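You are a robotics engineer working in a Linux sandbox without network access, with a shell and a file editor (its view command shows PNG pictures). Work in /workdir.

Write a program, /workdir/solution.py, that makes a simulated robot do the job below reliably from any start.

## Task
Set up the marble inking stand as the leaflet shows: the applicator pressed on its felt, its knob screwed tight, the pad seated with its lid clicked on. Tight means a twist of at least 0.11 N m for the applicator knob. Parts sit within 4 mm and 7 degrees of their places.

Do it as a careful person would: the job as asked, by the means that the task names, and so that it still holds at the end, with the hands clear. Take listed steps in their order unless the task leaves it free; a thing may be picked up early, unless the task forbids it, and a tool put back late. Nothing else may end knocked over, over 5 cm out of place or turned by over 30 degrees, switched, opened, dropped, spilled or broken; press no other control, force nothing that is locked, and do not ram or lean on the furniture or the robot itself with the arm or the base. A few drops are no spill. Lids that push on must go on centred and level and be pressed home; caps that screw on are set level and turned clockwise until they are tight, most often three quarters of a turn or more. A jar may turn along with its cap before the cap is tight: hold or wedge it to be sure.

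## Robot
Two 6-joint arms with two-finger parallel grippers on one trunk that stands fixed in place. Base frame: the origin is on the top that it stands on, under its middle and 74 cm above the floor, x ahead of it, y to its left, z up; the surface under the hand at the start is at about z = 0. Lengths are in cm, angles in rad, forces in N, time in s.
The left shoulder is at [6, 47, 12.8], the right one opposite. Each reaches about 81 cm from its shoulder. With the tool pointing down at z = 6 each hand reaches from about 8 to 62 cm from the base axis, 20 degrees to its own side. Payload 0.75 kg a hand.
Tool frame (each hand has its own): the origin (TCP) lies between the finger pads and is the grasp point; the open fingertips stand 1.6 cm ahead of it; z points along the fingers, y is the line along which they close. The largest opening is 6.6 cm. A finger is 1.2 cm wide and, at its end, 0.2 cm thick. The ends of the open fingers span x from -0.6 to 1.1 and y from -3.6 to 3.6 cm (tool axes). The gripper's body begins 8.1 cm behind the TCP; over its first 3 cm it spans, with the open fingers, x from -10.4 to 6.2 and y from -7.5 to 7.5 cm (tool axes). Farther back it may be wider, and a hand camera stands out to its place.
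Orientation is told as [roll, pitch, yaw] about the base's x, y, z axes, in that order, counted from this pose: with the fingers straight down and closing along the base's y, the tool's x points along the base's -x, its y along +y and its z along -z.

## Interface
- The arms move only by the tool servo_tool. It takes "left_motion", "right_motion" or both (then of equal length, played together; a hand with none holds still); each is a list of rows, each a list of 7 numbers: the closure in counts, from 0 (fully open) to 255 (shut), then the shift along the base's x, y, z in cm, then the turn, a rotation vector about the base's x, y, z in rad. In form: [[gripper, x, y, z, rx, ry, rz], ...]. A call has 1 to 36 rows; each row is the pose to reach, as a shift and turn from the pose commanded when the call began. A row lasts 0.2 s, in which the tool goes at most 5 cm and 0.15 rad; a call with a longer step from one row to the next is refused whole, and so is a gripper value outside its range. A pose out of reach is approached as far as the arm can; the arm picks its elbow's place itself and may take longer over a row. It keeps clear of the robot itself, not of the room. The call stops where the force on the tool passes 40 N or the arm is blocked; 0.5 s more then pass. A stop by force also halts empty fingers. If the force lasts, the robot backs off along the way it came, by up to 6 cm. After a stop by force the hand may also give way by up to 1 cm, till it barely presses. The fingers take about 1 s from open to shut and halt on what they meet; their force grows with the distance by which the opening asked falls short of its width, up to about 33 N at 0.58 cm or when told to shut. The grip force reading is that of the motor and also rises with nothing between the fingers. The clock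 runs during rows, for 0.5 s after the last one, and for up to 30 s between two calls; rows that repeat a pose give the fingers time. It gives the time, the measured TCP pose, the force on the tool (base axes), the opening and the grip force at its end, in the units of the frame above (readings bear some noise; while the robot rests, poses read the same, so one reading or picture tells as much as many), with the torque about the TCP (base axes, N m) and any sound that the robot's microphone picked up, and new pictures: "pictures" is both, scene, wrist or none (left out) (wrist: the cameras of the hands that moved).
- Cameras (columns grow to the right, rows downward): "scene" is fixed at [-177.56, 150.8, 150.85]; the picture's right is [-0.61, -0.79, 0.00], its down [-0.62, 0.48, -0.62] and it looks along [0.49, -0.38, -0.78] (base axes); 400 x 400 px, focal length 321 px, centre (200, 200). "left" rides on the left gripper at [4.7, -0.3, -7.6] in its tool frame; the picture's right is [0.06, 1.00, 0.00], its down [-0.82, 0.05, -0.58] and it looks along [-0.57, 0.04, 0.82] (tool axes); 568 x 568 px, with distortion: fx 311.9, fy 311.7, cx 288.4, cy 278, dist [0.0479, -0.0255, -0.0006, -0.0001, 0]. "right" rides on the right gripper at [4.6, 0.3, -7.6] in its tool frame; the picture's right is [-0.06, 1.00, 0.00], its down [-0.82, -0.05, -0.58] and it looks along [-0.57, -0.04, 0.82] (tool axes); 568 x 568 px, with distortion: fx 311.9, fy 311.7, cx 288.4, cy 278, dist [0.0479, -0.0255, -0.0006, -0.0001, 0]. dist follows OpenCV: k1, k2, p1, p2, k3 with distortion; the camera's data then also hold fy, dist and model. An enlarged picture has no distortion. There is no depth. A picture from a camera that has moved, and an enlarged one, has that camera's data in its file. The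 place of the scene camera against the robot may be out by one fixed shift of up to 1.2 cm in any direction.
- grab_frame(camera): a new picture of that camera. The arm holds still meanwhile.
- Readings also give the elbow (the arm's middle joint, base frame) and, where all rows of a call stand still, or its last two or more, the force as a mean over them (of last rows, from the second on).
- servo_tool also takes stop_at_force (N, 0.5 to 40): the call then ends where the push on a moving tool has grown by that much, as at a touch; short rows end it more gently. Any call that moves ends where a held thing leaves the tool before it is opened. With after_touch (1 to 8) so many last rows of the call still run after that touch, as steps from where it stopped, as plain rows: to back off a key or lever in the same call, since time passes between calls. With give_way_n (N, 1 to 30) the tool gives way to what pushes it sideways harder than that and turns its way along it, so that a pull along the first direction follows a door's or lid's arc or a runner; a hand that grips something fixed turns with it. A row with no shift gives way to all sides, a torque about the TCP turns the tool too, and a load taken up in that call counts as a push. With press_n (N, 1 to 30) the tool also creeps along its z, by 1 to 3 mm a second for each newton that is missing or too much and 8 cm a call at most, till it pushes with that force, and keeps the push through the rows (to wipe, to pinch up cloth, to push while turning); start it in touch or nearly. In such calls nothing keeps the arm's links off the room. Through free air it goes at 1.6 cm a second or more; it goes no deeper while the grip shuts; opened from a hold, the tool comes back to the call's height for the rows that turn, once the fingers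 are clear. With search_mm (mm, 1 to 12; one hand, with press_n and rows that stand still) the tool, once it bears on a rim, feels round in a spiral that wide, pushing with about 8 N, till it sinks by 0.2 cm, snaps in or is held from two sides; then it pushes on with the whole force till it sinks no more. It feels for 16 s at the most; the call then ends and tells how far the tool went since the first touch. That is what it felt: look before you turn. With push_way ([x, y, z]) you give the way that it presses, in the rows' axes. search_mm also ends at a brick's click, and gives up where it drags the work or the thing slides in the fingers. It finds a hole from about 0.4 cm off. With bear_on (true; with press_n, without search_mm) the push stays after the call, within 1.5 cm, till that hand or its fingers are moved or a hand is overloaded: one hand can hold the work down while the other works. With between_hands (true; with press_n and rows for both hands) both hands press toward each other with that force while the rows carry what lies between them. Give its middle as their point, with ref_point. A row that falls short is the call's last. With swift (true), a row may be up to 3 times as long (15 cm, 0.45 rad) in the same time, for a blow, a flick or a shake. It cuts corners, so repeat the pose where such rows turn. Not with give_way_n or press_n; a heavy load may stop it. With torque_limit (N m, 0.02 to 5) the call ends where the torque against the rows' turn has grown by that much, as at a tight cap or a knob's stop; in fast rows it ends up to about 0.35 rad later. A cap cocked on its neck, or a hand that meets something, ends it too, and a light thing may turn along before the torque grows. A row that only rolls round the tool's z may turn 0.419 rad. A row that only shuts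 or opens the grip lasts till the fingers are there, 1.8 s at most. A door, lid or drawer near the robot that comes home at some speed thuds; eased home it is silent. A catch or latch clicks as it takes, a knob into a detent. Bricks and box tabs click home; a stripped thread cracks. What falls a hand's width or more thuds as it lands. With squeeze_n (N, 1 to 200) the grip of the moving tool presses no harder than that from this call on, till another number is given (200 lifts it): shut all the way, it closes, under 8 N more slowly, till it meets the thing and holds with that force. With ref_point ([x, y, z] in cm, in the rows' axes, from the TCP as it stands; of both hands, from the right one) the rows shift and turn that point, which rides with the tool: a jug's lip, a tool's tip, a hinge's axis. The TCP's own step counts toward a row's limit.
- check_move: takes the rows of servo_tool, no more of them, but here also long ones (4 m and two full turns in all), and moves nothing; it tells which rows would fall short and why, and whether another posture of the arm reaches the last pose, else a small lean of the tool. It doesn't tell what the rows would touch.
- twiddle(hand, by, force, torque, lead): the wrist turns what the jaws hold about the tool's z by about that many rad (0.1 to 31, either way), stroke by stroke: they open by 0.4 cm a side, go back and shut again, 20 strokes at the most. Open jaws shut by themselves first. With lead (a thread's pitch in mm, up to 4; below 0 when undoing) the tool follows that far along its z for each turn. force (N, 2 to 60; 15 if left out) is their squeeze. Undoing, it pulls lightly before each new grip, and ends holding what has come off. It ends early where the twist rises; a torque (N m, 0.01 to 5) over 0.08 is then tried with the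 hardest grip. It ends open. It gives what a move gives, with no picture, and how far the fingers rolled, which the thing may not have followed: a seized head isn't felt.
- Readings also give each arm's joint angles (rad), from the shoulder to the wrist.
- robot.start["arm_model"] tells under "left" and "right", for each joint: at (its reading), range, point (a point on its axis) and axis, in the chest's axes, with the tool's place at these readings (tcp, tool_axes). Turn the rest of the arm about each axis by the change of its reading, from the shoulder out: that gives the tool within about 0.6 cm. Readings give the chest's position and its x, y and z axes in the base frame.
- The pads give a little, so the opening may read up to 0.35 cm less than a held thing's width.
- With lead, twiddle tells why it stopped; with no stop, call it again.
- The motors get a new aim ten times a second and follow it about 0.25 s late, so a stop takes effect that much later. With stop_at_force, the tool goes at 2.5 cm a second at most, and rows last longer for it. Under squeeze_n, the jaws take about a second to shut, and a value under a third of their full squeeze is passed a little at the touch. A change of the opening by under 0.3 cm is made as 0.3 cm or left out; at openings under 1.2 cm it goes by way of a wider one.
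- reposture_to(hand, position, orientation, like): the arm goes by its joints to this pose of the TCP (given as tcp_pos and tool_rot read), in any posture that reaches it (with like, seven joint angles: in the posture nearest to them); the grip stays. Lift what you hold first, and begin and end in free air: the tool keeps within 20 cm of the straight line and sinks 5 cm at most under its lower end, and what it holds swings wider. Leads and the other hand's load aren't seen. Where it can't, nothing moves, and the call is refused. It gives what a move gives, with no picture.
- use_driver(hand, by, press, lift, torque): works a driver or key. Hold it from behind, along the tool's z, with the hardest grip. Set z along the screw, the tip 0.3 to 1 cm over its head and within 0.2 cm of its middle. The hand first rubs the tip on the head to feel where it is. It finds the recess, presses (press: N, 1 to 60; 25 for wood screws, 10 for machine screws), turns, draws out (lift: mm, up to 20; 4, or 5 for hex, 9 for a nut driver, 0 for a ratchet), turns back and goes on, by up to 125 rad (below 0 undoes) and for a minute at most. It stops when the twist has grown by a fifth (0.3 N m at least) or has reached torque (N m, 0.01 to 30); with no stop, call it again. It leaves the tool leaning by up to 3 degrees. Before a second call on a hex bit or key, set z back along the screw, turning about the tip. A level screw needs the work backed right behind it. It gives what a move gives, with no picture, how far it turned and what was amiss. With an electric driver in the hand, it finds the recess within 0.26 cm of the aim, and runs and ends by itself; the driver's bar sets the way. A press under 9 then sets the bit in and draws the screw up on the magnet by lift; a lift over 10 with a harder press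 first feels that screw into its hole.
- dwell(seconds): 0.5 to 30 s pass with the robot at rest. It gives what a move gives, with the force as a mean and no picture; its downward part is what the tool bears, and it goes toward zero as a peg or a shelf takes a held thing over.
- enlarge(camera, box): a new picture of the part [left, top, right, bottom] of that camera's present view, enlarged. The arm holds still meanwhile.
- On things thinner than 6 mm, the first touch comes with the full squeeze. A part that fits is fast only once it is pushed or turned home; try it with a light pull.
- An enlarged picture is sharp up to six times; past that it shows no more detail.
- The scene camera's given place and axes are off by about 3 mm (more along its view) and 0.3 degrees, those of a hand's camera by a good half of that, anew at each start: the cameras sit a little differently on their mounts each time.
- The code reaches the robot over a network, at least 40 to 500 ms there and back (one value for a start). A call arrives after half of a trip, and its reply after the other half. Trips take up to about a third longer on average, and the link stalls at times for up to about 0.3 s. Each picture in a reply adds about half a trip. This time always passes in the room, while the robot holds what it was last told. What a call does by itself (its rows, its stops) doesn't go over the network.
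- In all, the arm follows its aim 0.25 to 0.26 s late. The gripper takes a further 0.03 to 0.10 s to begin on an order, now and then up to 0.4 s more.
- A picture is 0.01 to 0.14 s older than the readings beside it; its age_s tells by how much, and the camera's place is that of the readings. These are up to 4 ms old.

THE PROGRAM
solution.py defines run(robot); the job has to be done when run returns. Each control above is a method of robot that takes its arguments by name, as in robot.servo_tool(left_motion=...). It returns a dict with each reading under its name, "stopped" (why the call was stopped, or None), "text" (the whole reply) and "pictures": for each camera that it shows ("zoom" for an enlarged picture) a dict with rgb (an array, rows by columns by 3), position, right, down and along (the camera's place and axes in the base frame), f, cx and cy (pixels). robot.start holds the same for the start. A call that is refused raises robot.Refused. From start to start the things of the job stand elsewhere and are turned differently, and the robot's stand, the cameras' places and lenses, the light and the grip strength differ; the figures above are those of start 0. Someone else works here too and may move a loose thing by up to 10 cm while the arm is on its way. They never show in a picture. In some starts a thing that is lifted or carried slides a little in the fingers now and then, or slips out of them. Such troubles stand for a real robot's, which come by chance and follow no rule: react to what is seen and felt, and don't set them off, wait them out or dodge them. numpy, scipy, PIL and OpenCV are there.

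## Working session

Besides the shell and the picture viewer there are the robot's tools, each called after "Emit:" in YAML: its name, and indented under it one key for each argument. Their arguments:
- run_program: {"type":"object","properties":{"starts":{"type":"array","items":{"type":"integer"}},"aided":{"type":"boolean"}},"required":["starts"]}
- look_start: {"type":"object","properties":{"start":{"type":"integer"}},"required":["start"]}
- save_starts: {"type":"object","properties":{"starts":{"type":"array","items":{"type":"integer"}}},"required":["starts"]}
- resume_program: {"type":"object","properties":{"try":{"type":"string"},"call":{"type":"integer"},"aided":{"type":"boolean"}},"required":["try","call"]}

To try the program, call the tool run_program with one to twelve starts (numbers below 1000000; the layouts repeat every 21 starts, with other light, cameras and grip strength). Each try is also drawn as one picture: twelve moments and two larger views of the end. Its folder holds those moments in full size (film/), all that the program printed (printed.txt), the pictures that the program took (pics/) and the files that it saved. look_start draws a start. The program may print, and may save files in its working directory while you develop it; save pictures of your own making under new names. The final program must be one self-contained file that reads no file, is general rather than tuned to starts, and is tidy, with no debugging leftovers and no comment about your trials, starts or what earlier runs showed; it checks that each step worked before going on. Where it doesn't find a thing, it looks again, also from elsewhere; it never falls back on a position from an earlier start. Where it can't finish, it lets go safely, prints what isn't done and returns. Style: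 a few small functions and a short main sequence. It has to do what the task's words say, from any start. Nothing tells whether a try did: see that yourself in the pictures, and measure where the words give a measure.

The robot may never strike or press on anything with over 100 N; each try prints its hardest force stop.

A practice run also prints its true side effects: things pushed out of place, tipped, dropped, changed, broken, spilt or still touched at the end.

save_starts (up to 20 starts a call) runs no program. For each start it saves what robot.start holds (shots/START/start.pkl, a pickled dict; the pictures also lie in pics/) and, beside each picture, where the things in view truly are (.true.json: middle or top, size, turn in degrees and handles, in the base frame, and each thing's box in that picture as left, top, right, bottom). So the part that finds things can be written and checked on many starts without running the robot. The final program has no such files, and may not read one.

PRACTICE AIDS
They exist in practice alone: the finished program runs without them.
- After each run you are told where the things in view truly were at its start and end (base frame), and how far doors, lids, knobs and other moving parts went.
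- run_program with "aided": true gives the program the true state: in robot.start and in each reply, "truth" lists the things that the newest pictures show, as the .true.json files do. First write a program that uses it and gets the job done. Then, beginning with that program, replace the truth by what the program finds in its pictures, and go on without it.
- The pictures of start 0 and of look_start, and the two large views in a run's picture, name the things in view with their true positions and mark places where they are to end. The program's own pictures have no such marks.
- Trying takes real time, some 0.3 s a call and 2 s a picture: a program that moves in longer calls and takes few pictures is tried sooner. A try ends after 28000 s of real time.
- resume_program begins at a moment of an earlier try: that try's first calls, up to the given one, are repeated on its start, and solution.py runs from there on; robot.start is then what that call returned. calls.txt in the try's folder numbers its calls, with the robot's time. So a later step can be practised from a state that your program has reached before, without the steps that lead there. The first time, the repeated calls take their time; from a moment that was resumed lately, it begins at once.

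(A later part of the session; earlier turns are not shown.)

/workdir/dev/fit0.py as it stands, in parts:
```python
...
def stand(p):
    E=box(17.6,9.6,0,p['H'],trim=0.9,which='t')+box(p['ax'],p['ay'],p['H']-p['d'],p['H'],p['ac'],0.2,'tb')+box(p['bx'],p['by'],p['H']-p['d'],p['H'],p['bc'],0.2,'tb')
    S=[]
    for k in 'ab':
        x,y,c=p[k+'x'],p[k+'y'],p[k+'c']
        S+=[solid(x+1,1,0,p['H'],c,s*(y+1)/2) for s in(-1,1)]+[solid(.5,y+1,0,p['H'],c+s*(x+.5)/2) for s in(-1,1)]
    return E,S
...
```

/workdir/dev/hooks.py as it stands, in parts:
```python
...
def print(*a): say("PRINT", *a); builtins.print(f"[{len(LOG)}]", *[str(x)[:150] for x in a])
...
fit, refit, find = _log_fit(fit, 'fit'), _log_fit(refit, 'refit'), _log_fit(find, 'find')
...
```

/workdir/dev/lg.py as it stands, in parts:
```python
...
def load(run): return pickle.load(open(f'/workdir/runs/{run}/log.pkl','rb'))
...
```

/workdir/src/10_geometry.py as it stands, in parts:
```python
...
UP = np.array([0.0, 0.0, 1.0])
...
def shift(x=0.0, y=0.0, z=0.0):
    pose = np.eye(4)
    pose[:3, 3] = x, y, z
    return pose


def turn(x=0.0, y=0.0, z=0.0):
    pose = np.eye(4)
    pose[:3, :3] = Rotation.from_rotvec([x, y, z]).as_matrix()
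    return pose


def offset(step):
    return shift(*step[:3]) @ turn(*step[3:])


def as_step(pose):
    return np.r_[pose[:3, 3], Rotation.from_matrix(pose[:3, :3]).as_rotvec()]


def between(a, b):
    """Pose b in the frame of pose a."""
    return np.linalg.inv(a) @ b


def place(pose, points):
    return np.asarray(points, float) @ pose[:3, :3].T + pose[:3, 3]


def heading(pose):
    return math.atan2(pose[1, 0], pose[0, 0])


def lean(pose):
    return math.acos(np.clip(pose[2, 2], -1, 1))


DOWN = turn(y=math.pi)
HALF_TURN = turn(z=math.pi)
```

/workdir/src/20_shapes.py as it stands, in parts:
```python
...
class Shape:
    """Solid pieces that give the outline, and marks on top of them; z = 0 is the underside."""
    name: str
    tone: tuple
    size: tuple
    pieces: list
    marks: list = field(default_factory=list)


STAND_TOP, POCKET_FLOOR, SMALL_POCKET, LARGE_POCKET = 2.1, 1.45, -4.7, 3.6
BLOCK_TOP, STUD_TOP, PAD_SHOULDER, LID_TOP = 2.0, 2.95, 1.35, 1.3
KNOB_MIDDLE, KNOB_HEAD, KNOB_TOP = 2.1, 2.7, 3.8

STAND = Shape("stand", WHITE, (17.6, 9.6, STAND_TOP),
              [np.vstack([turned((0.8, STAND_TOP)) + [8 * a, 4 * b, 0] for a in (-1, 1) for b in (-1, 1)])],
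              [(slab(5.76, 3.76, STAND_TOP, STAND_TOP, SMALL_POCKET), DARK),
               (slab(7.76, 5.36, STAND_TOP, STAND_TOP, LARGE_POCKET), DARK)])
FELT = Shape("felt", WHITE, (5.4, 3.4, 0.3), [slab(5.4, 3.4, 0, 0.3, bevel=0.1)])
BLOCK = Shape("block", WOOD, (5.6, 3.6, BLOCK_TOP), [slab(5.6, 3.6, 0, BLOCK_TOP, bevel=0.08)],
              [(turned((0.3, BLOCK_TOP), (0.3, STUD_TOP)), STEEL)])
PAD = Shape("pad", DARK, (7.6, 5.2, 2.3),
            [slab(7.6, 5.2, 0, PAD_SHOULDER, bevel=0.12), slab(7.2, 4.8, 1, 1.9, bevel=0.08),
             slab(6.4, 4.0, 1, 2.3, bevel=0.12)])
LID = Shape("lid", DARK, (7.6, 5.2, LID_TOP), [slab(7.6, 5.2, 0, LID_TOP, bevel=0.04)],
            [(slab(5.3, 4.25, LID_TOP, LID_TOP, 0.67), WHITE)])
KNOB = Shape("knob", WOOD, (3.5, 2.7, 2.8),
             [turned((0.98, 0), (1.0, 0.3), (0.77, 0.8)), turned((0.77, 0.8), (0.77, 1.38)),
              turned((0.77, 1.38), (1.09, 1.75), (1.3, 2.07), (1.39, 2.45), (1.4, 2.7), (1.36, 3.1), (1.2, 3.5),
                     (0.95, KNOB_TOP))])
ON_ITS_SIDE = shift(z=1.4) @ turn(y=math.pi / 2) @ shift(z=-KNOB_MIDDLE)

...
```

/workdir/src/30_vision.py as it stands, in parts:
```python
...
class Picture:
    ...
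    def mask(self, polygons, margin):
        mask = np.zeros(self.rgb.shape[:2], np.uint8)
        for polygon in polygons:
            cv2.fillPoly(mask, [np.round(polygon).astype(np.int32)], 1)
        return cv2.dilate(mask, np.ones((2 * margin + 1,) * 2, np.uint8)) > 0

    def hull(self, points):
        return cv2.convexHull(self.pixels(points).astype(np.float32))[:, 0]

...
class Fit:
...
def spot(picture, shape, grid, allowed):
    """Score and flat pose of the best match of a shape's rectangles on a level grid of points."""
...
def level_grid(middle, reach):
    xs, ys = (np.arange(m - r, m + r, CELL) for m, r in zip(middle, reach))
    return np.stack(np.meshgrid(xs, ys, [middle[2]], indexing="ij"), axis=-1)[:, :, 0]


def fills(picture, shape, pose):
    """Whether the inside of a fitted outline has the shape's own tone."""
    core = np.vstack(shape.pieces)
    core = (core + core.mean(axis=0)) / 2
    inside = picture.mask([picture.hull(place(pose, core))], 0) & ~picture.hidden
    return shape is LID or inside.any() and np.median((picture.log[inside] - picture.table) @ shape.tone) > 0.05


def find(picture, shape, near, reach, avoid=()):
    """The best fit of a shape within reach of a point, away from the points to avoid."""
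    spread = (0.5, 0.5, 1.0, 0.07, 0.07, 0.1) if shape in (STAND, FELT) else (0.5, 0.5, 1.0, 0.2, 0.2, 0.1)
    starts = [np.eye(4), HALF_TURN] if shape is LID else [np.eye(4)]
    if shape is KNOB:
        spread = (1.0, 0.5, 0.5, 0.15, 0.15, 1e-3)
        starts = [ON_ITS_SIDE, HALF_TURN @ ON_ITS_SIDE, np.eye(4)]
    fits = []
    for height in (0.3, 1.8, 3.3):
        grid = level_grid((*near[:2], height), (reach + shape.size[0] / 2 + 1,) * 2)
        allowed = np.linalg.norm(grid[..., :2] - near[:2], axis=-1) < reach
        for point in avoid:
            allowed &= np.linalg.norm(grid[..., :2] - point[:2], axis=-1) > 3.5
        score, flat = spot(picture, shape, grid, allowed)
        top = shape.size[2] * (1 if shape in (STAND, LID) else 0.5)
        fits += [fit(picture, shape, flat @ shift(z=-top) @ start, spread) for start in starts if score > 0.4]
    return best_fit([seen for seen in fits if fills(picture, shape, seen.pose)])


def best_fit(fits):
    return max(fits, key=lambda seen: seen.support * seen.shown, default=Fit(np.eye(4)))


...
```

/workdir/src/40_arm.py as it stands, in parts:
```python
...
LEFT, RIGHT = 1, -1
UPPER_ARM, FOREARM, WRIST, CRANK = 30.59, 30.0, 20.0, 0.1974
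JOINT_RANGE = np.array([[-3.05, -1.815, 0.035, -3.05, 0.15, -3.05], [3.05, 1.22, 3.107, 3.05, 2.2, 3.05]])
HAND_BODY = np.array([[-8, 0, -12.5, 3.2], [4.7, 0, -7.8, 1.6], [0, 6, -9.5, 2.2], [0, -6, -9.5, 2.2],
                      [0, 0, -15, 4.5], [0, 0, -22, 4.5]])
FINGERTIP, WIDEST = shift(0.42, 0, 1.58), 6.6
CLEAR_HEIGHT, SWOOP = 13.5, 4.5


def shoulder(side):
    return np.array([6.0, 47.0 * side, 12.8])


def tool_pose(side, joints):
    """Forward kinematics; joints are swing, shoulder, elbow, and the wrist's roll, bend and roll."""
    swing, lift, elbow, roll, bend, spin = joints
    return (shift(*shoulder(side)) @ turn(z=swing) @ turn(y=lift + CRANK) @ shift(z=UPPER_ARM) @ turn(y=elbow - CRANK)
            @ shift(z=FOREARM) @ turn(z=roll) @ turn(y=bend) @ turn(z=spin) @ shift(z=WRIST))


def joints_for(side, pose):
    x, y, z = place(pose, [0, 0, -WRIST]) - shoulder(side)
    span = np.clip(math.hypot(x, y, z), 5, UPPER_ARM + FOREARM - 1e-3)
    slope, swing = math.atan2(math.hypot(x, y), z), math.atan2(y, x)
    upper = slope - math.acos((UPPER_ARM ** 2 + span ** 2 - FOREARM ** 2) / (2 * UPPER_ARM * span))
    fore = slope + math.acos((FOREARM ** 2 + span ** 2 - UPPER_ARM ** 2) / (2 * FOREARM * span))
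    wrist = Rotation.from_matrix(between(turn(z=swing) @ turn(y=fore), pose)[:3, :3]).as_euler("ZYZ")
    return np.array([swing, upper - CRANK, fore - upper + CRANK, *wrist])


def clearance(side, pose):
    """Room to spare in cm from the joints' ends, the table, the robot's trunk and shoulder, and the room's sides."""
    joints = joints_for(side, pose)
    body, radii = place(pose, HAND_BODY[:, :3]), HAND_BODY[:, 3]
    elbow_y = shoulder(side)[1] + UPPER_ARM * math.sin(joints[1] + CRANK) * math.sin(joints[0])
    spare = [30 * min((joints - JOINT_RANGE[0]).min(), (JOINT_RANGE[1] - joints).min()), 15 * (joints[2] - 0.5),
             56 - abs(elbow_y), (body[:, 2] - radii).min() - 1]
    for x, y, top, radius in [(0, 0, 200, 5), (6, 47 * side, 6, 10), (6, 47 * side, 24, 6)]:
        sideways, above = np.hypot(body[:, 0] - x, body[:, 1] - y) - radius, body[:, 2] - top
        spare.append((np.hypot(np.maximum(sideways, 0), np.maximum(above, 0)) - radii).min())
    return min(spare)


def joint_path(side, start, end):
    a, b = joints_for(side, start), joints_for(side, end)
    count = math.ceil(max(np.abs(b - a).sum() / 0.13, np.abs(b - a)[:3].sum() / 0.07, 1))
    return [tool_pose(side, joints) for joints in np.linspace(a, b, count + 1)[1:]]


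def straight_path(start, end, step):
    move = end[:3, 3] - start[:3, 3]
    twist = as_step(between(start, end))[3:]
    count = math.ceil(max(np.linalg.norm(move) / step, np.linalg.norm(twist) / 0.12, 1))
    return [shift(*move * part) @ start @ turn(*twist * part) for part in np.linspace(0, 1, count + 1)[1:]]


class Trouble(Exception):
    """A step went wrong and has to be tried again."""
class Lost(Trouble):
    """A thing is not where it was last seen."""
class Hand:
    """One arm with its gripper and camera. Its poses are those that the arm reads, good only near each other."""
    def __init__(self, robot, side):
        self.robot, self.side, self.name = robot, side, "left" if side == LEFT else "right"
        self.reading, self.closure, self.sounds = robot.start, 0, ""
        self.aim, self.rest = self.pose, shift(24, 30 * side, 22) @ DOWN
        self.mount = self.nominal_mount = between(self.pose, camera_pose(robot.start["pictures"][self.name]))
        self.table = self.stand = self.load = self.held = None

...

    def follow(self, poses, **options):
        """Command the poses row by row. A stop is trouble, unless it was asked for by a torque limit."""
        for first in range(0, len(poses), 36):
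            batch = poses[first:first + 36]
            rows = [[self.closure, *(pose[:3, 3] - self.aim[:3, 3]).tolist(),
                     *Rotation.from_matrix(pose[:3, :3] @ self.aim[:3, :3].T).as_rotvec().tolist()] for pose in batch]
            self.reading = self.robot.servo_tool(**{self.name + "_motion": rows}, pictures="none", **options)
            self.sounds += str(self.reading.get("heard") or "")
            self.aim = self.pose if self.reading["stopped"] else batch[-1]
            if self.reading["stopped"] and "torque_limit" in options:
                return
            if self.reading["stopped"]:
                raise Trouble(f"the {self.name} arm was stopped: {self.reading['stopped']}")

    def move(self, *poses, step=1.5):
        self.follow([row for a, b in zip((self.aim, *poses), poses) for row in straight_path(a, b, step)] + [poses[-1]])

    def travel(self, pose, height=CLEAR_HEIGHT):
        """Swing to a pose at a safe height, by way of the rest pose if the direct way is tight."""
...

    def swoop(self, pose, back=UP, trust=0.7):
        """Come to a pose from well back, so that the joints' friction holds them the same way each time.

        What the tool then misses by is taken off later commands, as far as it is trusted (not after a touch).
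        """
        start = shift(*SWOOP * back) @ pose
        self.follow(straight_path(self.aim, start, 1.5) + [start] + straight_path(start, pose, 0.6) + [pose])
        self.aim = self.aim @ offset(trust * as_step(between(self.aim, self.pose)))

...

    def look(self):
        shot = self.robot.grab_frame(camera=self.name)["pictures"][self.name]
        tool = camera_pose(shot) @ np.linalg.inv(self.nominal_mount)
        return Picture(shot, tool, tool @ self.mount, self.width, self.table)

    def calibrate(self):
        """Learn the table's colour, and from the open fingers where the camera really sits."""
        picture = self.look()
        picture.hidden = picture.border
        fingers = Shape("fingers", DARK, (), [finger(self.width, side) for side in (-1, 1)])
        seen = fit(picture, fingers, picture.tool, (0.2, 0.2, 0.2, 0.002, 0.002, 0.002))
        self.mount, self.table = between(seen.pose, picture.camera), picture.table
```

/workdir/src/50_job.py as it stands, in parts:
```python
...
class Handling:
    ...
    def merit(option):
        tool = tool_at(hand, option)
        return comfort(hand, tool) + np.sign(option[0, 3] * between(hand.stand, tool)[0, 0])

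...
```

```bash
cd /workdir; mkdir -p old && cp -r src old/src_021 && cp dev/hooks.py old/hooks_021.py
python3 - <<'E'
import re
p='/workdir/src/30_vision.py'; s=open(p).read()
s=s.replace('''def fills(picture, shape, pose):
    """Whether the inside of a fitted outline has the shape's own tone."""
    core = np.vstack(shape.pieces)
    core = (core + core.mean(axis=0)) / 2
    inside = picture.mask([picture.hull(place(pose, core))], 0) & ~picture.hidden
    return shape is LID or inside.any() and np.median((picture.log[inside] - picture.table) @ shape.tone) > 0.05
''','''def fills(picture, shape, pose):
    """Whether the inside of a part's fitted outline has the tone that it should."""
    core, tone = shape.marks[0] if shape is LID else (np.vstack(shape.pieces), shape.tone)
    inside = picture.mask([picture.hull(place(pose, (core + core.mean(axis=0)) / 2))], 0) & ~picture.hidden
    return inside.any() and np.median((picture.log[inside] - picture.table) @ tone) > 0.05
''')
old=s[s.index('def find(picture'):s.index('def best_fit')]
new='''def find(picture, shape, near, reach, avoid=()):
    """Fits of a shape within reach of a point, away from the points to avoid."""
    spread = (0.5, 0.5, 1.0, 0.07, 0.07, 0.1) if shape in (STAND, FELT) else (0.5, 0.5, 1.0, 0.2, 0.2, 0.1)
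    starts = [np.eye(4), HALF_TURN] if shape in (STAND, LID) else [np.eye(4)]
    if shape is KNOB:
        spread = (1.0, 0.5, 0.5, 0.15, 0.15, 1e-3)
        starts = [ON_ITS_SIDE, HALF_TURN @ ON_ITS_SIDE, np.eye(4)]
    fits = []
    for height in (0.3, 1.8, 3.3):
        grid = level_grid((*near[:2], height), (reach + shape.size[0] / 2 + 1,) * 2)
        allowed = np.linalg.norm(grid[..., :2] - near[:2], axis=-1) < reach
        for point in avoid:
            allowed &= np.linalg.norm(grid[..., :2] - point[:2], axis=-1) > 3.5
        score, flat = spot(picture, shape, grid, allowed)
        top = shape.size[2] * (1 if shape in (STAND, LID) else 0.5)
        fits += [fit(picture, shape, flat @ shift(z=-top) @ start, spread) for start in starts if score > 0.4]
    return fits


'''
s=s.replace(old,new)
open(p,'w').write(s)

p='/workdir/src/20_shapes.py'; s=open(p).read()
s=s.replace('''    marks: list = field(default_factory=list)
''','''    marks: list = field(default_factory=list)

    @property
    def points(self):
        return np.vstack(self.pieces + [cloud for cloud, _ in self.marks])
''')
s=s.replace("turn(y=math.pi / 2) @ shift(z=-KNOB_MIDDLE)","turn(y=1.46) @ shift(z=-KNOB_MIDDLE)")
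open(p,'w').write(s)

p='/workdir/src/40_arm.py'; s=open(p).read()
s=s.replace('''UPPER_ARM, FOREARM, WRIST, CRANK = 30.59, 30.0, 20.0, 0.1974
''','''UPPER_ARM, FOREARM, WRIST, CRANK, STRETCH = 30.59, 30.0, 20.0, 0.1974, 59.8
''')
s=s.replace('''HAND_BODY = np.array([[-8, 0, -12.5, 3.2], [4.7, 0, -7.8, 1.6], [0, 6, -9.5, 2.2], [0, -6, -9.5, 2.2],
                      [0, 0, -15, 4.5], [0, 0, -22, 4.5]])
FINGERTIP, WIDEST = shift(0.42, 0, 1.58), 6.6
CLEAR_HEIGHT, SWOOP = 13.5, 4.5
''','''
# Balls (x, y, z, radius in the tool frame) that cover the hand and its open fingers.
HAND_BODY = np.array([[-8, 0, -12.5, 3.2], [4.7, 0, -7.8, 1.9], [0, 6, -9.5, 2.2], [0, -6, -9.5, 2.2],
                      [0, 0, -15, 4.5], [0, 0, -22, 4.5]])
FINGERS = np.array([[x, side * y, z, radius] for side in (-1, 1)
                    for x, y, z, radius in [(0.4, 2.6, 0.3, 0.8), (0.2, 3.3, -1.8, 1.5), (0, 3.9, -4.5, 2.3)]])
FINGERTIP, WIDEST = shift(0.42, 0, 1.58), 6.6
CLEAR_HEIGHT, SWOOP, TOUCH = 13.5, 4.5, 5
''')
s=s.replace('''    x, y, z = place(pose, [0, 0, -WRIST]) - shoulder(side)
    span = np.clip(math.hypot(x, y, z), 5, UPPER_ARM + FOREARM - 1e-3)
''','''    x, y, z = place(pose, [0, 0, -WRIST]) - shoulder(side)
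    span = np.clip(math.hypot(x, y, z), 5, STRETCH)
''')
s=s.replace('''def clearance(side, pose):''','''def within_reach(side, pose):
    return tool_pose(side, np.clip(joints_for(side, pose), *JOINT_RANGE))


def clearance(side, pose):''')
s=s.replace('''    spare = [30 * min((joints - JOINT_RANGE[0]).min(), (JOINT_RANGE[1] - joints).min()), 15 * (joints[2] - 0.5),
             56 - abs(elbow_y), (body[:, 2] - radii).min() - 1]
''','''    spare = [15 * min((joints - JOINT_RANGE[0]).min(), (JOINT_RANGE[1] - joints).min()), 6 * (joints[4] - 0.15),
             STRETCH + 0.7 - np.linalg.norm(place(pose, [0, 0, -WRIST]) - shoulder(side)),
             56 - abs(elbow_y), (body[:, 2] - radii).min() - 0.7]
''')
s=s.replace('''def joint_path(side''','''def gap_to(shape, pose, tool):
    """Distance from the hand and its fingers to the box round a thing."""
    balls, points = np.vstack([HAND_BODY, FINGERS]), shape.points
    centres = place(between(pose, tool), balls[:, :3])
    return (np.linalg.norm(centres - np.clip(centres, points.min(axis=0), points.max(axis=0)), axis=1) - balls[:, 3]).min()


def joint_path(side''')
old=s[s.index('    def follow('):s.index('    def move(')]
new='''    def follow(self, poses, **options):
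        """Command the poses row by row. A stop is trouble, unless it was asked for by a torque limit."""
        for first in range(0, len(poses), 36):
            batch = [within_reach(self.side, pose) for pose in poses[first:first + 36]]
            rows = [[self.closure, *(pose[:3, 3] - self.aim[:3, 3]).round(4).tolist(),
                     *as_step(pose @ np.linalg.inv(self.aim))[3:].round(5).tolist()] for pose in batch]
            self.reading = self.robot.servo_tool(**{self.name + "_motion": rows}, pictures="none", **options)
            self.sounds += str(self.reading.get("heard") or "")
            self.aim = self.pose if self.reading["stopped"] or "out of reach" in self.reading["text"] else batch[-1]
            if self.reading["stopped"] and "torque_limit" in options:
                return
            if self.reading["stopped"]:
                raise Trouble(f"the {self.name} arm was stopped: {self.reading['stopped']}")

'''
s=s.replace(old,new)
old=s[s.index('    def swoop('):s.index('    def look(')]
new='''    def swoop(self, pose, back=UP):
        """Come to a pose from well back, so that the joints' friction holds them the same way each time.

        Most of what the tool then misses by is taken off later commands, unless it has touched something.
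        """
        start = shift(*SWOOP * back) @ pose
        self.follow(straight_path(self.aim, start, 1.5) + [start] + straight_path(start, pose, 0.6) + [pose])
        if self.push < TOUCH:
            self.aim = self.aim @ offset(0.7 * as_step(between(self.aim, self.pose)))

    def ease_off(self):
        for _ in range(8):
            if self.push > TOUCH - 1:
                self.move(shift(z=0.25) @ self.aim)

    def grip(self, width, **options):
        self.closure = round(255 * (1 - min(width / WIDEST, 1)))
        self.follow([self.aim] * 3, **options)

    def pinch(self, width, squeeze=200):
        """Shut the fingers on something of a known width."""
        self.pinched = width
        self.grip(0, squeeze_n=squeeze)
        if not self.holds:
            raise Trouble("the fingers missed")

    @property
    def holds(self):
        return self.closure == 255 and abs(self.width - self.pinched) < 0.55

    def release(self):
        self.ease_off()
        self.load = None
        self.grip(self.width + 1.5, squeeze_n=200)
        self.move(self.aim @ shift(z=-7), step=1.0)
        self.grip(WIDEST)

'''
s=s.replace(old,new)
s=s.replace("self.table = self.stand = self.load = self.held = None","self.table = self.stand = self.load = self.held = self.pinched = None")
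open(p,'w').write(s)
E
rm src/50_job.py
cat > src/50_find.py <<'E'


# ---------------------------------------------------------------- finding things

SURVEY_VIEWS, SURVEY_HEIGHT = [(27, 25), (10, 25)], 32


class Bench:
    """The two hands, where each thing was last seen, and the parts that sit on the stand (in its frame)."""

    def __init__(self, robot):
        self.hands = [Hand(robot, LEFT), Hand(robot, RIGHT)]
        self.known, self.seated = {}, {}
        self.troubles, self.random = 0, np.random.default_rng(0)

    def on_stand(self, stand):
        return [(shape, stand @ pose) for shape, pose in self.seated.items() if shape is not FELT]

    def choose(self, options, merit):
        """The best of the options; after trouble also near-best ones, so that a retry differs."""
        return max(options, key=lambda option: merit(option) + 0.3 * min(self.troubles, 3) * self.random.random())


def survey(bench):
    """Look over the whole table with both hands and note roughly where the loose things lie."""
    pictures = []
    for hand in bench.hands:
        for x, y in SURVEY_VIEWS + min(bench.troubles, 1) * bench.random.uniform(-4, 3, (2, 2)):
            hand.travel(shift(x, y * hand.side, SURVEY_HEIGHT) @ turn(y=0.2) @ DOWN)
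            if hand.table is None:
                hand.calibrate()
            pictures.append(hand.look())
        hand.travel(hand.rest)
    grid = level_grid((12, 0, 1.7), (28, 52))
    allowed = (np.hypot(grid[..., 0], grid[..., 1]) > 8) & (np.hypot(grid[..., 0] - 6, abs(grid[..., 1]) - 47) > 10.5)
    for shape in (STAND, LID, PAD, BLOCK, FELT, KNOB):
        if shape not in bench.seated:
            score, flat = max((spot(picture, shape, grid, allowed) for picture in pictures), key=lambda found: found[0])
            bench.known[shape] = shift(z=-1.5) @ flat
            allowed &= (abs(place(np.linalg.inv(flat), grid)[..., :2]) > np.array(shape.size[:2]) / 2 + 1.2).any(axis=-1)


def reach_ahead(tool):
    return (place(tool, HAND_BODY[:, :3])[:, 0] + HAND_BODY[:, 3]).max()


def comfort(hand, *tools):
    """How well tool poses suit the arm: room to spare first, then a hand that stays near and little wrist roll."""
    room = min(clearance(hand.side, tool) for tool in tools)
    ahead = max(reach_ahead(tool) for tool in tools)
    return 2 * min(room, 2) - 0.2 * max(0, ahead - 30) - 0.1 * abs(joints_for(hand.side, tools[0])[5])


def suitability(bench, hand, tool):
    """Comfort at a working pose and on the way in, less a penalty for crowding the stand and the parts on it."""
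    way = [tool, tool @ shift(z=-3.5), tool @ shift(z=-7)]
    gaps = [gap_to(shape, pose, near) - 0.7 for shape, pose in bench.on_stand(hand.stand) for near in way]
    return comfort(hand, *way) + 5 * min(0, gap_to(STAND, hand.stand, tool), *gaps)


def middle(shape, pose):
    return place(pose, [0, 0, KNOB_MIDDLE if shape is KNOB else 0])


def doubt(shape, cm):
    """The spread of a pose that is known to about so many cm."""
    return np.array([1, 1, 1, 0.2, 0.2, 1e-3 if shape is KNOB else 0.15]) * cm


def look_over(bench, hand, point, headings, height):
    views = [shift(*point[:2], 1) @ turn(z=angle) @ turn(roll, pitch) @ DOWN @ shift(1.5, 0, -height)
             for angle, pitch, roll in product(headings, (0, 0.3, -0.3), (0, 0.3, -0.3))]
    hand.travel(bench.choose(views, lambda view: comfort(hand, view) - 3 * lean(view @ DOWN)))
    return hand.look()


def study_stand(bench, hand):
    """Find the stand from right above it, as this hand reads it; gives the picture."""
    pose = bench.known[STAND]
    for _ in range(3):
        picture = look_over(bench, hand, pose[:3, 3], heading(pose) + np.array([0.5, -0.5]) * math.pi, 14)
        guesses = [pose, best_fit(find(picture, STAND, pose[:3, 3], 12)).pose]
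        seen = best_fit(fit(picture, STAND, guess @ flip, (0.5, 0.5, 0.5, 0.05, 0.05, 0.05), bench.on_stand(guess @ flip))
                        for guess in guesses for flip in (np.eye(4), HALF_TURN))
        if seen.support < 0.7:
            break
        pose = hand.stand = bench.known[STAND] = seen.pose
        if np.linalg.norm(between(picture.tool, pose)[:2, 3] - [-1.5, 0]) < 3:
            return picture
    raise Lost("the stand is not to be seen")


def track_stand(bench, hand, picture, cm=0.3, also_behind=()):
    """Renew the stand's pose from a picture that shows part of it."""
    behind = bench.on_stand(hand.stand) + list(also_behind)
    seen = refit(picture, STAND, hand.stand, np.array([1, 1, 1, 0.04, 0.04, 0.06]) * cm, behind)
    if seen.support < 0.6:
        raise Trouble("the stand is not where it was")
    hand.stand = bench.known[STAND] = seen.pose


def over_stand(hand, shape, pose):
    return (abs(middle(shape, between(hand.stand, pose))[:2]) < np.array(STAND.size[:2]) / 2 - 1).all()


def plausible(hand, picture, shape, pose):
    """Whether a fitted part has its own tone and does not sink into the stand or the table."""
    lowest = place(between(hand.stand, pose), shape.points)[:, 2].min()
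    return lowest > (POCKET_FLOOR - 0.7 if over_stand(hand, shape, pose) else -3) and fills(picture, shape, pose)


def locate(bench, hand, shape):
    """Find a part from right above it: where it was last seen, round about there, or else on the stand."""
    pose, elsewhere = bench.known[shape], [hand.stand]
    pockets = place(hand.stand, [[SMALL_POCKET, 0, 0], [LARGE_POCKET, 0, 0]])
    for _ in range(5):
        point, seen = middle(shape, pose), Fit(pose)
        headings = np.arange(8) * math.pi / 4 if shape is KNOB else heading(pose) + np.array([0, math.pi])
        picture = look_over(bench, hand, point, headings, 12)
        for reach, avoid in ((4, ()), (13, pockets), (13, ())):
            if seen.support < 0.75:
                fits = find(picture, shape, point, reach, avoid)
                seen = best_fit([seen] + [found for found in fits if plausible(hand, picture, shape, found.pose)])
        if seen.support > 0.55:
            pose = bench.known[shape] = seen.pose
            if seen.shown > 0.85 and np.linalg.norm((middle(shape, pose) - point)[:2]) < 2.5:
                return pose
        elif elsewhere:
            pose = elsewhere.pop()
        else:
            break
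    raise Lost(f"the {shape.name} is not to be found")
E
cat > src/60_handle.py <<'E'


# ---------------------------------------------------------------- taking

@dataclass
class Handling:
    """How a part is held and put in; lengths in cm."""
    seat: np.ndarray    # its place in the stand's frame
    tips: float         # height of the fingertips over its underside
    rim: float          # height over the seat at which it can first catch on something
    play: float         # how closely it has to be lined up
    asides: list        # steps (tool axes) that show it against a plain background over its seat
    squeeze: float = 200
    press: tuple = ()


HANDLING = {
    FELT: Handling(shift(SMALL_POCKET, 0, POCKET_FLOOR), -0.1, 0.65, 0.08, [], squeeze=10),
    BLOCK: Handling(shift(SMALL_POCKET, 0, POCKET_FLOOR + 0.3), 0.8, 0.4, 0.055, [(0.8, 0)], press=(22,)),
    KNOB: Handling(shift(SMALL_POCKET, 0, POCKET_FLOOR + 0.3 + BLOCK_TOP), 1.65, 0.3, 0.06, [(0, 5), (0, -5)]),
    PAD: Handling(shift(LARGE_POCKET, 0, POCKET_FLOOR), 0.85, 0.65, 0.055, [(1.0, 0)]),
    LID: Handling(shift(LARGE_POCKET, 0, POCKET_FLOOR + PAD_SHOULDER), 0.45, 0.65, 0.06, [(1.2, 0)], press=(18, 28)),
}


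def flat_grasps(shape):
    """Tool poses in a flat part's frame. The felt may also be taken near an end, or by its ends."""
    spots = [(0, -0.4)] + (shape is FELT) * [(0, 1.8), (0, -1.8), (0.5, 0), (0.5, 1), (0.5, -1)]
    return [turn(z=(across + flip) * math.pi) @ shift(along, 0, HANDLING[shape].tips) @ turn(y=pitch) @ DOWN
            @ np.linalg.inv(FINGERTIP)
            for (across, along), flip, pitch in product(spots, (0, 1), (0, 0.15, -0.15, 0.3, -0.3, 0.45, -0.45))]


def width_of(shape, grasp):
    return np.ptp(shape.points @ grasp[:3, 1])


def grasp_merit(bench, hand, shape, pose, grasp):
    """A good grasp suits the arm, is upright and central, and keeps both fingertips high."""
    tool, width = pose @ grasp, width_of(shape, grasp)
    tips = place(tool @ FINGERTIP, [[0, side * (width / 2 + 0.6), 0] for side in (-1, 1)])
    return (suitability(bench, hand, tool) + 0.5 * min(0, clearance(hand.side, tool @ shift(z=-7 - SWOOP)))
            - 3 * lean(tool @ DOWN) + 4 * tips[:, 2].min() - 0.4 * (width + np.linalg.norm((grasp @ FINGERTIP)[:2, 3])))


def seize(bench, hand, shape, pose, grasps, later_merit=lambda grasp: 0):
    """Close in on a part while watching it, and grip it."""
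    grasp = bench.choose(grasps, lambda option: grasp_merit(bench, hand, shape, pose, option) + later_merit(option))
    hand.travel(pose @ grasp @ shift(z=-7 - SWOOP))
    for back, cm in ((7, 0.7), (3.5, 0.4), (0.7, 0.2), (0.7, 0.2), (0.7, 0.2)):
        if back == 3.5:
            hand.grip(width_of(shape, grasp) + 2)
        hand.swoop(pose @ grasp @ shift(z=-back), -(pose @ grasp)[:3, 2])
        picture = hand.look()
        seen = refit(picture, shape, pose, doubt(shape, cm))
        if seen.support < 0.45 or not fills(picture, shape, seen.pose):
            raise Trouble(f"the {shape.name} has moved")
        pose = bench.known[shape] = seen.pose
        miss = between(pose @ grasp, picture.tool)[:3, 3]
        if back < 1 and abs(miss[:2]).max() < 0.15:
            break
    hand.move(hand.aim @ shift(z=-miss[2]), step=0.3)
    hand.ease_off()
    hand.pinch(width_of(shape, grasp), HANDLING[shape].squeeze)
    hand.load, hand.held = shape, between(hand.pose, pose)


def lift(hand):
    hand.move(shift(z=5) @ hand.aim)
    check_hold(hand, 0.3)


def check_hold(hand, cm):
    """See how the part now sits in the fingers."""
    shape, picture = hand.load, hand.look()
    seen = fit(picture, shape, picture.tool @ hand.held, doubt(shape, cm))
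    if seen.support < 0.65:
        seen = best_fit([seen, fit(picture, shape, picture.tool @ hand.held, doubt(shape, 0.8))])
    if seen.support < 0.45 or not hand.holds:
        raise Trouble(f"the {shape.name} has slipped in the fingers")
    hand.held = between(picture.tool, seen.pose)


# ---------------------------------------------------------------- placing

HOVER = 0.25


def tool_at(hand, goal):
    """The tool pose that brings the held part to a pose in the stand's frame."""
    return hand.stand @ goal @ np.linalg.inv(hand.held)


def carry(bench, hand, tool):
    """Travel no higher than it takes to clear what stands on the table."""
    tops = [place(pose, shape.points)[:, 2].max() for shape, pose in bench.seated.items()]
    hand.travel(tool, max([4, *tops]) + 5.5)


def miss_of(bench, hand, goal, cm=0.3):
    """Look at the stand and tell by how much the held part misses a pose in its frame."""
    picture = hand.look()
    track_stand(bench, hand, picture, cm, [(hand.load, picture.tool @ hand.held)])
    return as_step(between(hand.stand @ goal, picture.tool @ hand.held))


def hover_height(hand):
    """How high over its seat the held part, and the fingertips beside it, are just clear of the rim."""
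    tips = place(between(hand.held, FINGERTIP), list(product((-0.5, 0.5), (-2, 2), [0])))
    return HANDLING[hand.load].rim + HOVER - min(0, tips[:, 2].min())


def line_up(bench, hand, seat, slack):
    """Let the held part hover just over its seat; tells whether it is closely enough in line to go in."""
    shape, how = hand.load, HANDLING[hand.load]
    above = shift(z=SWOOP + 1) @ tool_at(hand, seat)
    if how.asides:
        hand.move(above, max((above @ shift(*step) for step in how.asides), key=lambda tool: comfort(hand, tool)))
        check_hold(hand, 0.2)
    for attempt, extra in enumerate((1.5, 0, 0, 0, 0, 0)):
        hover = shift(z=hover_height(hand) + extra) @ seat
        hand.swoop(tool_at(hand, hover), hand.stand[:3, 2])
        miss = miss_of(bench, hand, hover, 0.5 if extra else 0.3)
        sideways = abs(miss[:2]) + (shape is not KNOB) * abs(miss[5]) * np.array(shape.size[1::-1]) / 2
        if not extra and sideways.max() < how.play + slack + 0.005 * attempt and abs(miss[2]) < HOVER:
            return True
    return False


def insert(bench, hand, seat, depth):
    """Lower the held part into its seat until it stands no higher than depth over it; the felt is let drop."""
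    carry(bench, hand, shift(z=SWOOP + 1) @ tool_at(hand, seat))
    slack = 0
    for _ in range(6):
        if not line_up(bench, hand, seat, slack):
            slack += 0.02
        elif hand.load is FELT:
            return
        else:
            hand.move(shift(*-(hover_height(hand) + 0.2) * hand.stand[:3, 2]) @ hand.aim, step=0.4)
            if miss_of(bench, hand, seat)[2] < depth:
                return
    raise Trouble(f"the {hand.load.name} would not go in")


def press(bench, hand, shape):
    """Press a part home: the block with a firm push, the lid until it clicks."""
    for force in HANDLING[shape].press:
        hand.follow([hand.aim] * 12, press_n=force)
        clicked = any(sound in either.sounds for either in bench.hands for sound in ("snap", "click"))
        if clicked if shape is LID else hand.push > 0.6 * force:
            return
    if HANDLING[shape].press:
        raise Trouble(f"the {shape.name} did not go home")


def seats(shape):
    return [HANDLING[shape].seat @ flip for flip in (np.eye(4), HALF_TURN)]


def seat_taken(bench, hand, picture, shape):
    """The seat in which the picture shows a flat part to sit, or None."""
    cover = [(other, pose) for other, pose in bench.on_stand(hand.stand) if other is KNOB]
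    for seat in seats(shape)[:2 if shape is LID else 1]:
        seen = refit(picture, shape, hand.stand @ seat, doubt(shape, 0.2), cover)
        miss = as_step(between(hand.stand @ seat, seen.pose))
        if (seen.support > 0.62 and np.linalg.norm(miss[:2]) < 0.35 and -0.6 < miss[2] < 0.35
                and np.linalg.norm(miss[3:]) < 0.08 and fills(picture, shape, seen.pose)):
            return seat
    return None


def inspect(bench, hand, shape):
    """See that a flat part sits in its seat now that the hand has let go."""
    picture, seat = hand.look(), HANDLING[shape].seat
    bench.known[shape] = hand.stand @ seat
    track_stand(bench, hand, picture, also_behind=[(shape, hand.stand @ seat)] * (shape is not FELT))
    if seat_taken(bench, hand, picture, shape) is None:
        raise Trouble(f"the {shape.name} does not sit in its place")
    bench.seated[shape] = seat


def fit_flat(bench, hand, shape):
    """Felt, block, pad or lid: take it, put it in with the camera over the stand's near end, press, let go."""

    def seat_merit(seat, grasp):
        tool = hand.stand @ seat @ grasp
        return suitability(bench, hand, tool) + np.sign(seat[0, 3]) * (seat @ grasp)[0, 0]

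    bench.seated.pop(shape, None)
    seat = seat_taken(bench, hand, study_stand(bench, hand), shape) if bench.troubles else None
    if seat is None:
        seize(bench, hand, shape, locate(bench, hand, shape), flat_grasps(shape),
              lambda grasp: max(seat_merit(seat, grasp) for seat in seats(shape)))
        lift(hand)
        seat = max(seats(shape), key=lambda option: seat_merit(option, np.linalg.inv(hand.held)))
        insert(bench, hand, seat, 0.7 if shape is LID else 0.25)
    elif HANDLING[shape].press:
        seize(bench, hand, shape, hand.stand @ seat, flat_grasps(shape))
    if hand.load:
        press(bench, hand, shape)
        hand.release()
    inspect(bench, hand, shape)
E
cat > src/70_knob.py <<'E'


# ---------------------------------------------------------------- the knob

SPINS = [turn(z=angle) for angle in np.arange(24) * math.pi / 12]
THREAD, PITCH = 0.65, 0.1
TIGHT, ROLL_FRICTION = 0.16, 0.04


def side_grasps(slants, flips=(0,)):
    """Tool poses on the head of a lying knob; the tool leans toward the knob's top by a slant."""
    return [shift(z=KNOB_HEAD) @ turn(z=roll) @ turn(y=slant - math.pi / 2) @ turn(z=flip) @ DOWN
            @ shift(z=0.75 - abs(roll)) @ np.linalg.inv(FINGERTIP)
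            for slant, flip, roll in product(slants, flips, (0, 0.2, -0.2))]


def top_grasp(spin=0.0):
    return shift(z=HANDLING[KNOB].tips + FINGERTIP[2, 3]) @ turn(z=spin) @ DOWN


def set_down(bench, hand, goal):
    """Put the held knob down at a pose in the stand's frame."""
    carry(bench, hand, shift(z=SWOOP + 1.5) @ tool_at(hand, goal) @ shift(z=-7))
    for back, cm in ((7, 0.8), (3, 0.4), (0, 0.3)):
        if back != 3:
            check_hold(hand, 0.2)
        hand.swoop(shift(z=1.2) @ tool_at(hand, goal) @ shift(z=-back))
        miss = miss_of(bench, hand, goal, cm)
    hand.move(shift(z=-(goal[:3, :3] @ miss[:3])[2] - 0.1) @ hand.aim, step=0.4)
    hand.release()
    bench.known[KNOB] = hand.stand @ goal


def turn_knob_up(bench, hand, pose):
    """Stand the lying knob up in the empty large pocket; if it lies awkwardly, first lay it there a better way."""
    floor, steep = HANDLING[PAD].seat, side_grasps((0.6, 0.7, 0.8))
    if max(suitability(bench, hand, pose @ grasp) for grasp in steep) > 1.5 or over_stand(hand, KNOB, pose) and not bench.seated.get(BLOCK) is not None:
        grasps, goals = steep, [(floor @ spin, 0) for spin in SPINS]
    else:
        grasps = side_grasps((0, 0.2, 0.4, -0.2, -0.4), (0, math.pi))
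        goals = [(goal, suitability(bench, hand, hand.stand @ goal @ steep[0]))
                 for goal in (floor @ spin @ ON_ITS_SIDE for spin in SPINS)]
    seize(bench, hand, KNOB, pose, grasps)
    lift(hand)
    goal, _ = bench.choose(goals, lambda option: suitability(bench, hand, tool_at(hand, option[0])) + option[1])
    set_down(bench, hand, goal)


def stand_knob_up(bench, hand, shape):
    """Leave the knob standing upright, and give its pose."""
    bench.seated.pop(shape, None)
    for turns_left in (3, 2, 1, 0):
        pose = locate(bench, hand, shape)
        if lean(pose) < 0.6:
            if over_stand(hand, shape, pose):
                bench.seated[shape] = between(hand.stand, pose)
            return pose
        if turns_left:
            turn_knob_up(bench, hand, pose)
    raise Trouble("the knob does not stand up")


def rolled(hand, tool, spin):
    """The tool pose with the wrist rolled to an angle."""
    return tool @ turn(z=spin - joints_for(hand.side, tool)[5])


def free_roll(hand):
    """First and last angle of the longest stretch over which the wrist has room to roll over the stud."""
    tool = hand.stand @ HANDLING[KNOB].seat @ top_grasp()
    spins = np.arange(-2.8, 2.85, 0.1)
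    rooms = np.array([min(clearance(hand.side, rolled(hand, tool, spin)), 37 - reach_ahead(rolled(hand, tool, spin)))
                      for spin in spins])
    free = groupby(zip(spins, rooms >= min(1, np.percentile(rooms, 70))), key=lambda pair: pair[1])
    stretch = max((list(group) for ok, group in free if ok), key=len)
    return stretch[0][0], stretch[-1][0]


def steady_twist(hand):
    readings = [hand.twist]
    for _ in range(4):
        hand.follow([hand.aim])
        readings.append(hand.twist)
    return np.mean(readings)


def tighten(hand, friction):
    """Turn on in small steps until the twist is well over what counts as tight; tells whether it got there."""
    for _ in range(14):
        twist = steady_twist(hand) - friction
        if twist > TIGHT:
            break
        hand.follow([hand.aim @ turn(z=0.04)])
    return twist > 0.85 * TIGHT


def screw(bench, hand):
    """Turn the knob that stands on the stud, stroke by stroke, until it is tight."""
    seat, (first, last) = HANDLING[KNOB].seat, free_roll(hand)
    frictions, height = [ROLL_FRICTION], between(seat, bench.seated[KNOB])[2, 3]
    while height > -3 * PITCH:
        pose = shift(z=max(0, height)) @ seat
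        if not hand.holds:
            hand.travel(shift(z=SWOOP) @ rolled(hand, hand.stand @ pose @ top_grasp(), first), 0)
            if len(frictions) == 1:
                track_stand(bench, hand, hand.look(), 0.8)
            hand.swoop(rolled(hand, hand.stand @ pose @ top_grasp(), first), hand.stand[:3, 2])
            del bench.seated[KNOB]
            hand.pinch(KNOB.size[1])
        bench.seated[KNOB] = pose
        stroke = last - 0.6 - joints_for(hand.side, hand.aim)[5]
        hand.follow([shift(z=-0.2 * part) @ hand.aim @ turn(z=stroke * part)
                     for part in np.linspace(0, 1, math.ceil(stroke / 0.14) + 1)[1:]], torque_limit=0.1)
        friction = np.median(frictions)
        if (hand.reading["stopped"] or hand.twist - friction > 0.08) and tighten(hand, friction):
            return
        frictions.append(hand.twist)
        height -= PITCH * stroke / (2 * math.pi)
        hand.grip(KNOB.size[1] + 1.7)
    del bench.seated[KNOB]
    raise Trouble("the knob does not get tight")


def on_stud(bench):
    return KNOB in bench.seated and np.linalg.norm(between(HANDLING[KNOB].seat, bench.seated[KNOB])[:3, 3]) < 1.2


def fit_knob(bench, hand, shape):
    """Set the upright knob on the block's stud and screw it tight."""
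    seat = HANDLING[shape].seat
    if bench.troubles:
        picture = study_stand(bench, hand)
        if not on_stud(bench) and seat_taken(bench, hand, picture, BLOCK) is None:
            fit_flat(bench, hand, BLOCK)
    if not on_stud(bench):
        pose = stand_knob_up(bench, hand, shape)
    if not on_stud(bench):
        bench.seated.pop(shape, None)
        upright = hand.stand @ shift(*between(hand.stand, pose)[:3, 3])
        seize(bench, hand, shape, upright, [top_grasp(k * math.pi / 4) for k in range(8)])
        lift(hand)
        start = between(hand.stand, rolled(hand, tool_at(hand, seat), free_roll(hand)[0]) @ hand.held)
        insert(bench, hand, seat @ shift(z=THREAD) @ turn(z=heading(start)), 0.16)
        hand.load, bench.known[shape], bench.seated[shape] = None, hand.stand @ seat, seat @ shift(z=THREAD)
    screw(bench, hand)
    hand.release()
    bench.seated[shape] = seat
    inspect(bench, hand, BLOCK)
E
cat > src/80_job.py <<'E'


# ---------------------------------------------------------------- the job

STEPS = [(FELT, fit_flat, "the felt laid in the small pocket"),
         (KNOB, stand_knob_up, "the knob stood up ready"),
         (BLOCK, fit_flat, "the applicator pressed on its felt"),
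         (KNOB, fit_knob, "the knob screwed tight"),
         (PAD, fit_flat, "the pad seated in the large pocket"),
         (LID, fit_flat, "the lid clicked on")]
ATTEMPTS = 8


def let_go(bench, hand):
    """After trouble: put back what the hand still holds, or note where it was lost, and draw the hand back."""
    if hand.load and hand.holds:
        tool = bench.known[hand.load] @ np.linalg.inv(hand.held)
        carry(bench, hand, shift(z=SWOOP) @ tool)
        hand.swoop(shift(z=0.2) @ tool)
    elif hand.load:
        bench.known[hand.load] = shift(*hand.pose[:2, 3], 1) @ turn(z=heading(hand.pose))
    hand.release()


def nearer_first(bench, shape):
    """The hands, the one first that has to stretch less for a part and its seat."""
    points = np.array([bench.known[shape][:2, 3], (bench.known[STAND] @ HANDLING[shape].seat)[:2, 3]])
    return sorted(bench.hands, key=lambda hand: np.linalg.norm(points - shoulder(hand.side)[:2], axis=1).max())


def persist(robot, bench, shape, step):
    """Do one step with the nearer hand, trying again after trouble; tells whether it got done."""
    lost = not bench.known
    for bench.troubles in range(ATTEMPTS):
        try:
            for hand in bench.hands:
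                if hand.closure:
                    let_go(bench, hand)
            if lost:
                survey(bench)
            hand, other = nearer_first(bench, shape)
            if not np.allclose(other.aim, other.rest, atol=0.01):
                other.travel(other.rest)
            if hand.stand is None:
                study_stand(bench, hand)
            step(bench, hand, shape)
            return True
        except (Trouble, robot.Refused) as trouble:
            print(f"{shape.name}: {trouble}")
            lost = isinstance(trouble, Lost) or not bench.known
    return False


def run(robot):
    bench, undone = Bench(robot), list(STEPS)
    while undone and persist(robot, bench, *undone[0][:2]):
        undone.pop(0)
    for hand in bench.hands:
        with suppress(Trouble, robot.Refused):
            if hand.closure:
                let_go(bench, hand)
            hand.travel(hand.rest)
    print("Not done: " + ", ".join(text for *_, text in undone) if undone else "The inking stand is set up.")
E
```

```text
(no output)
```

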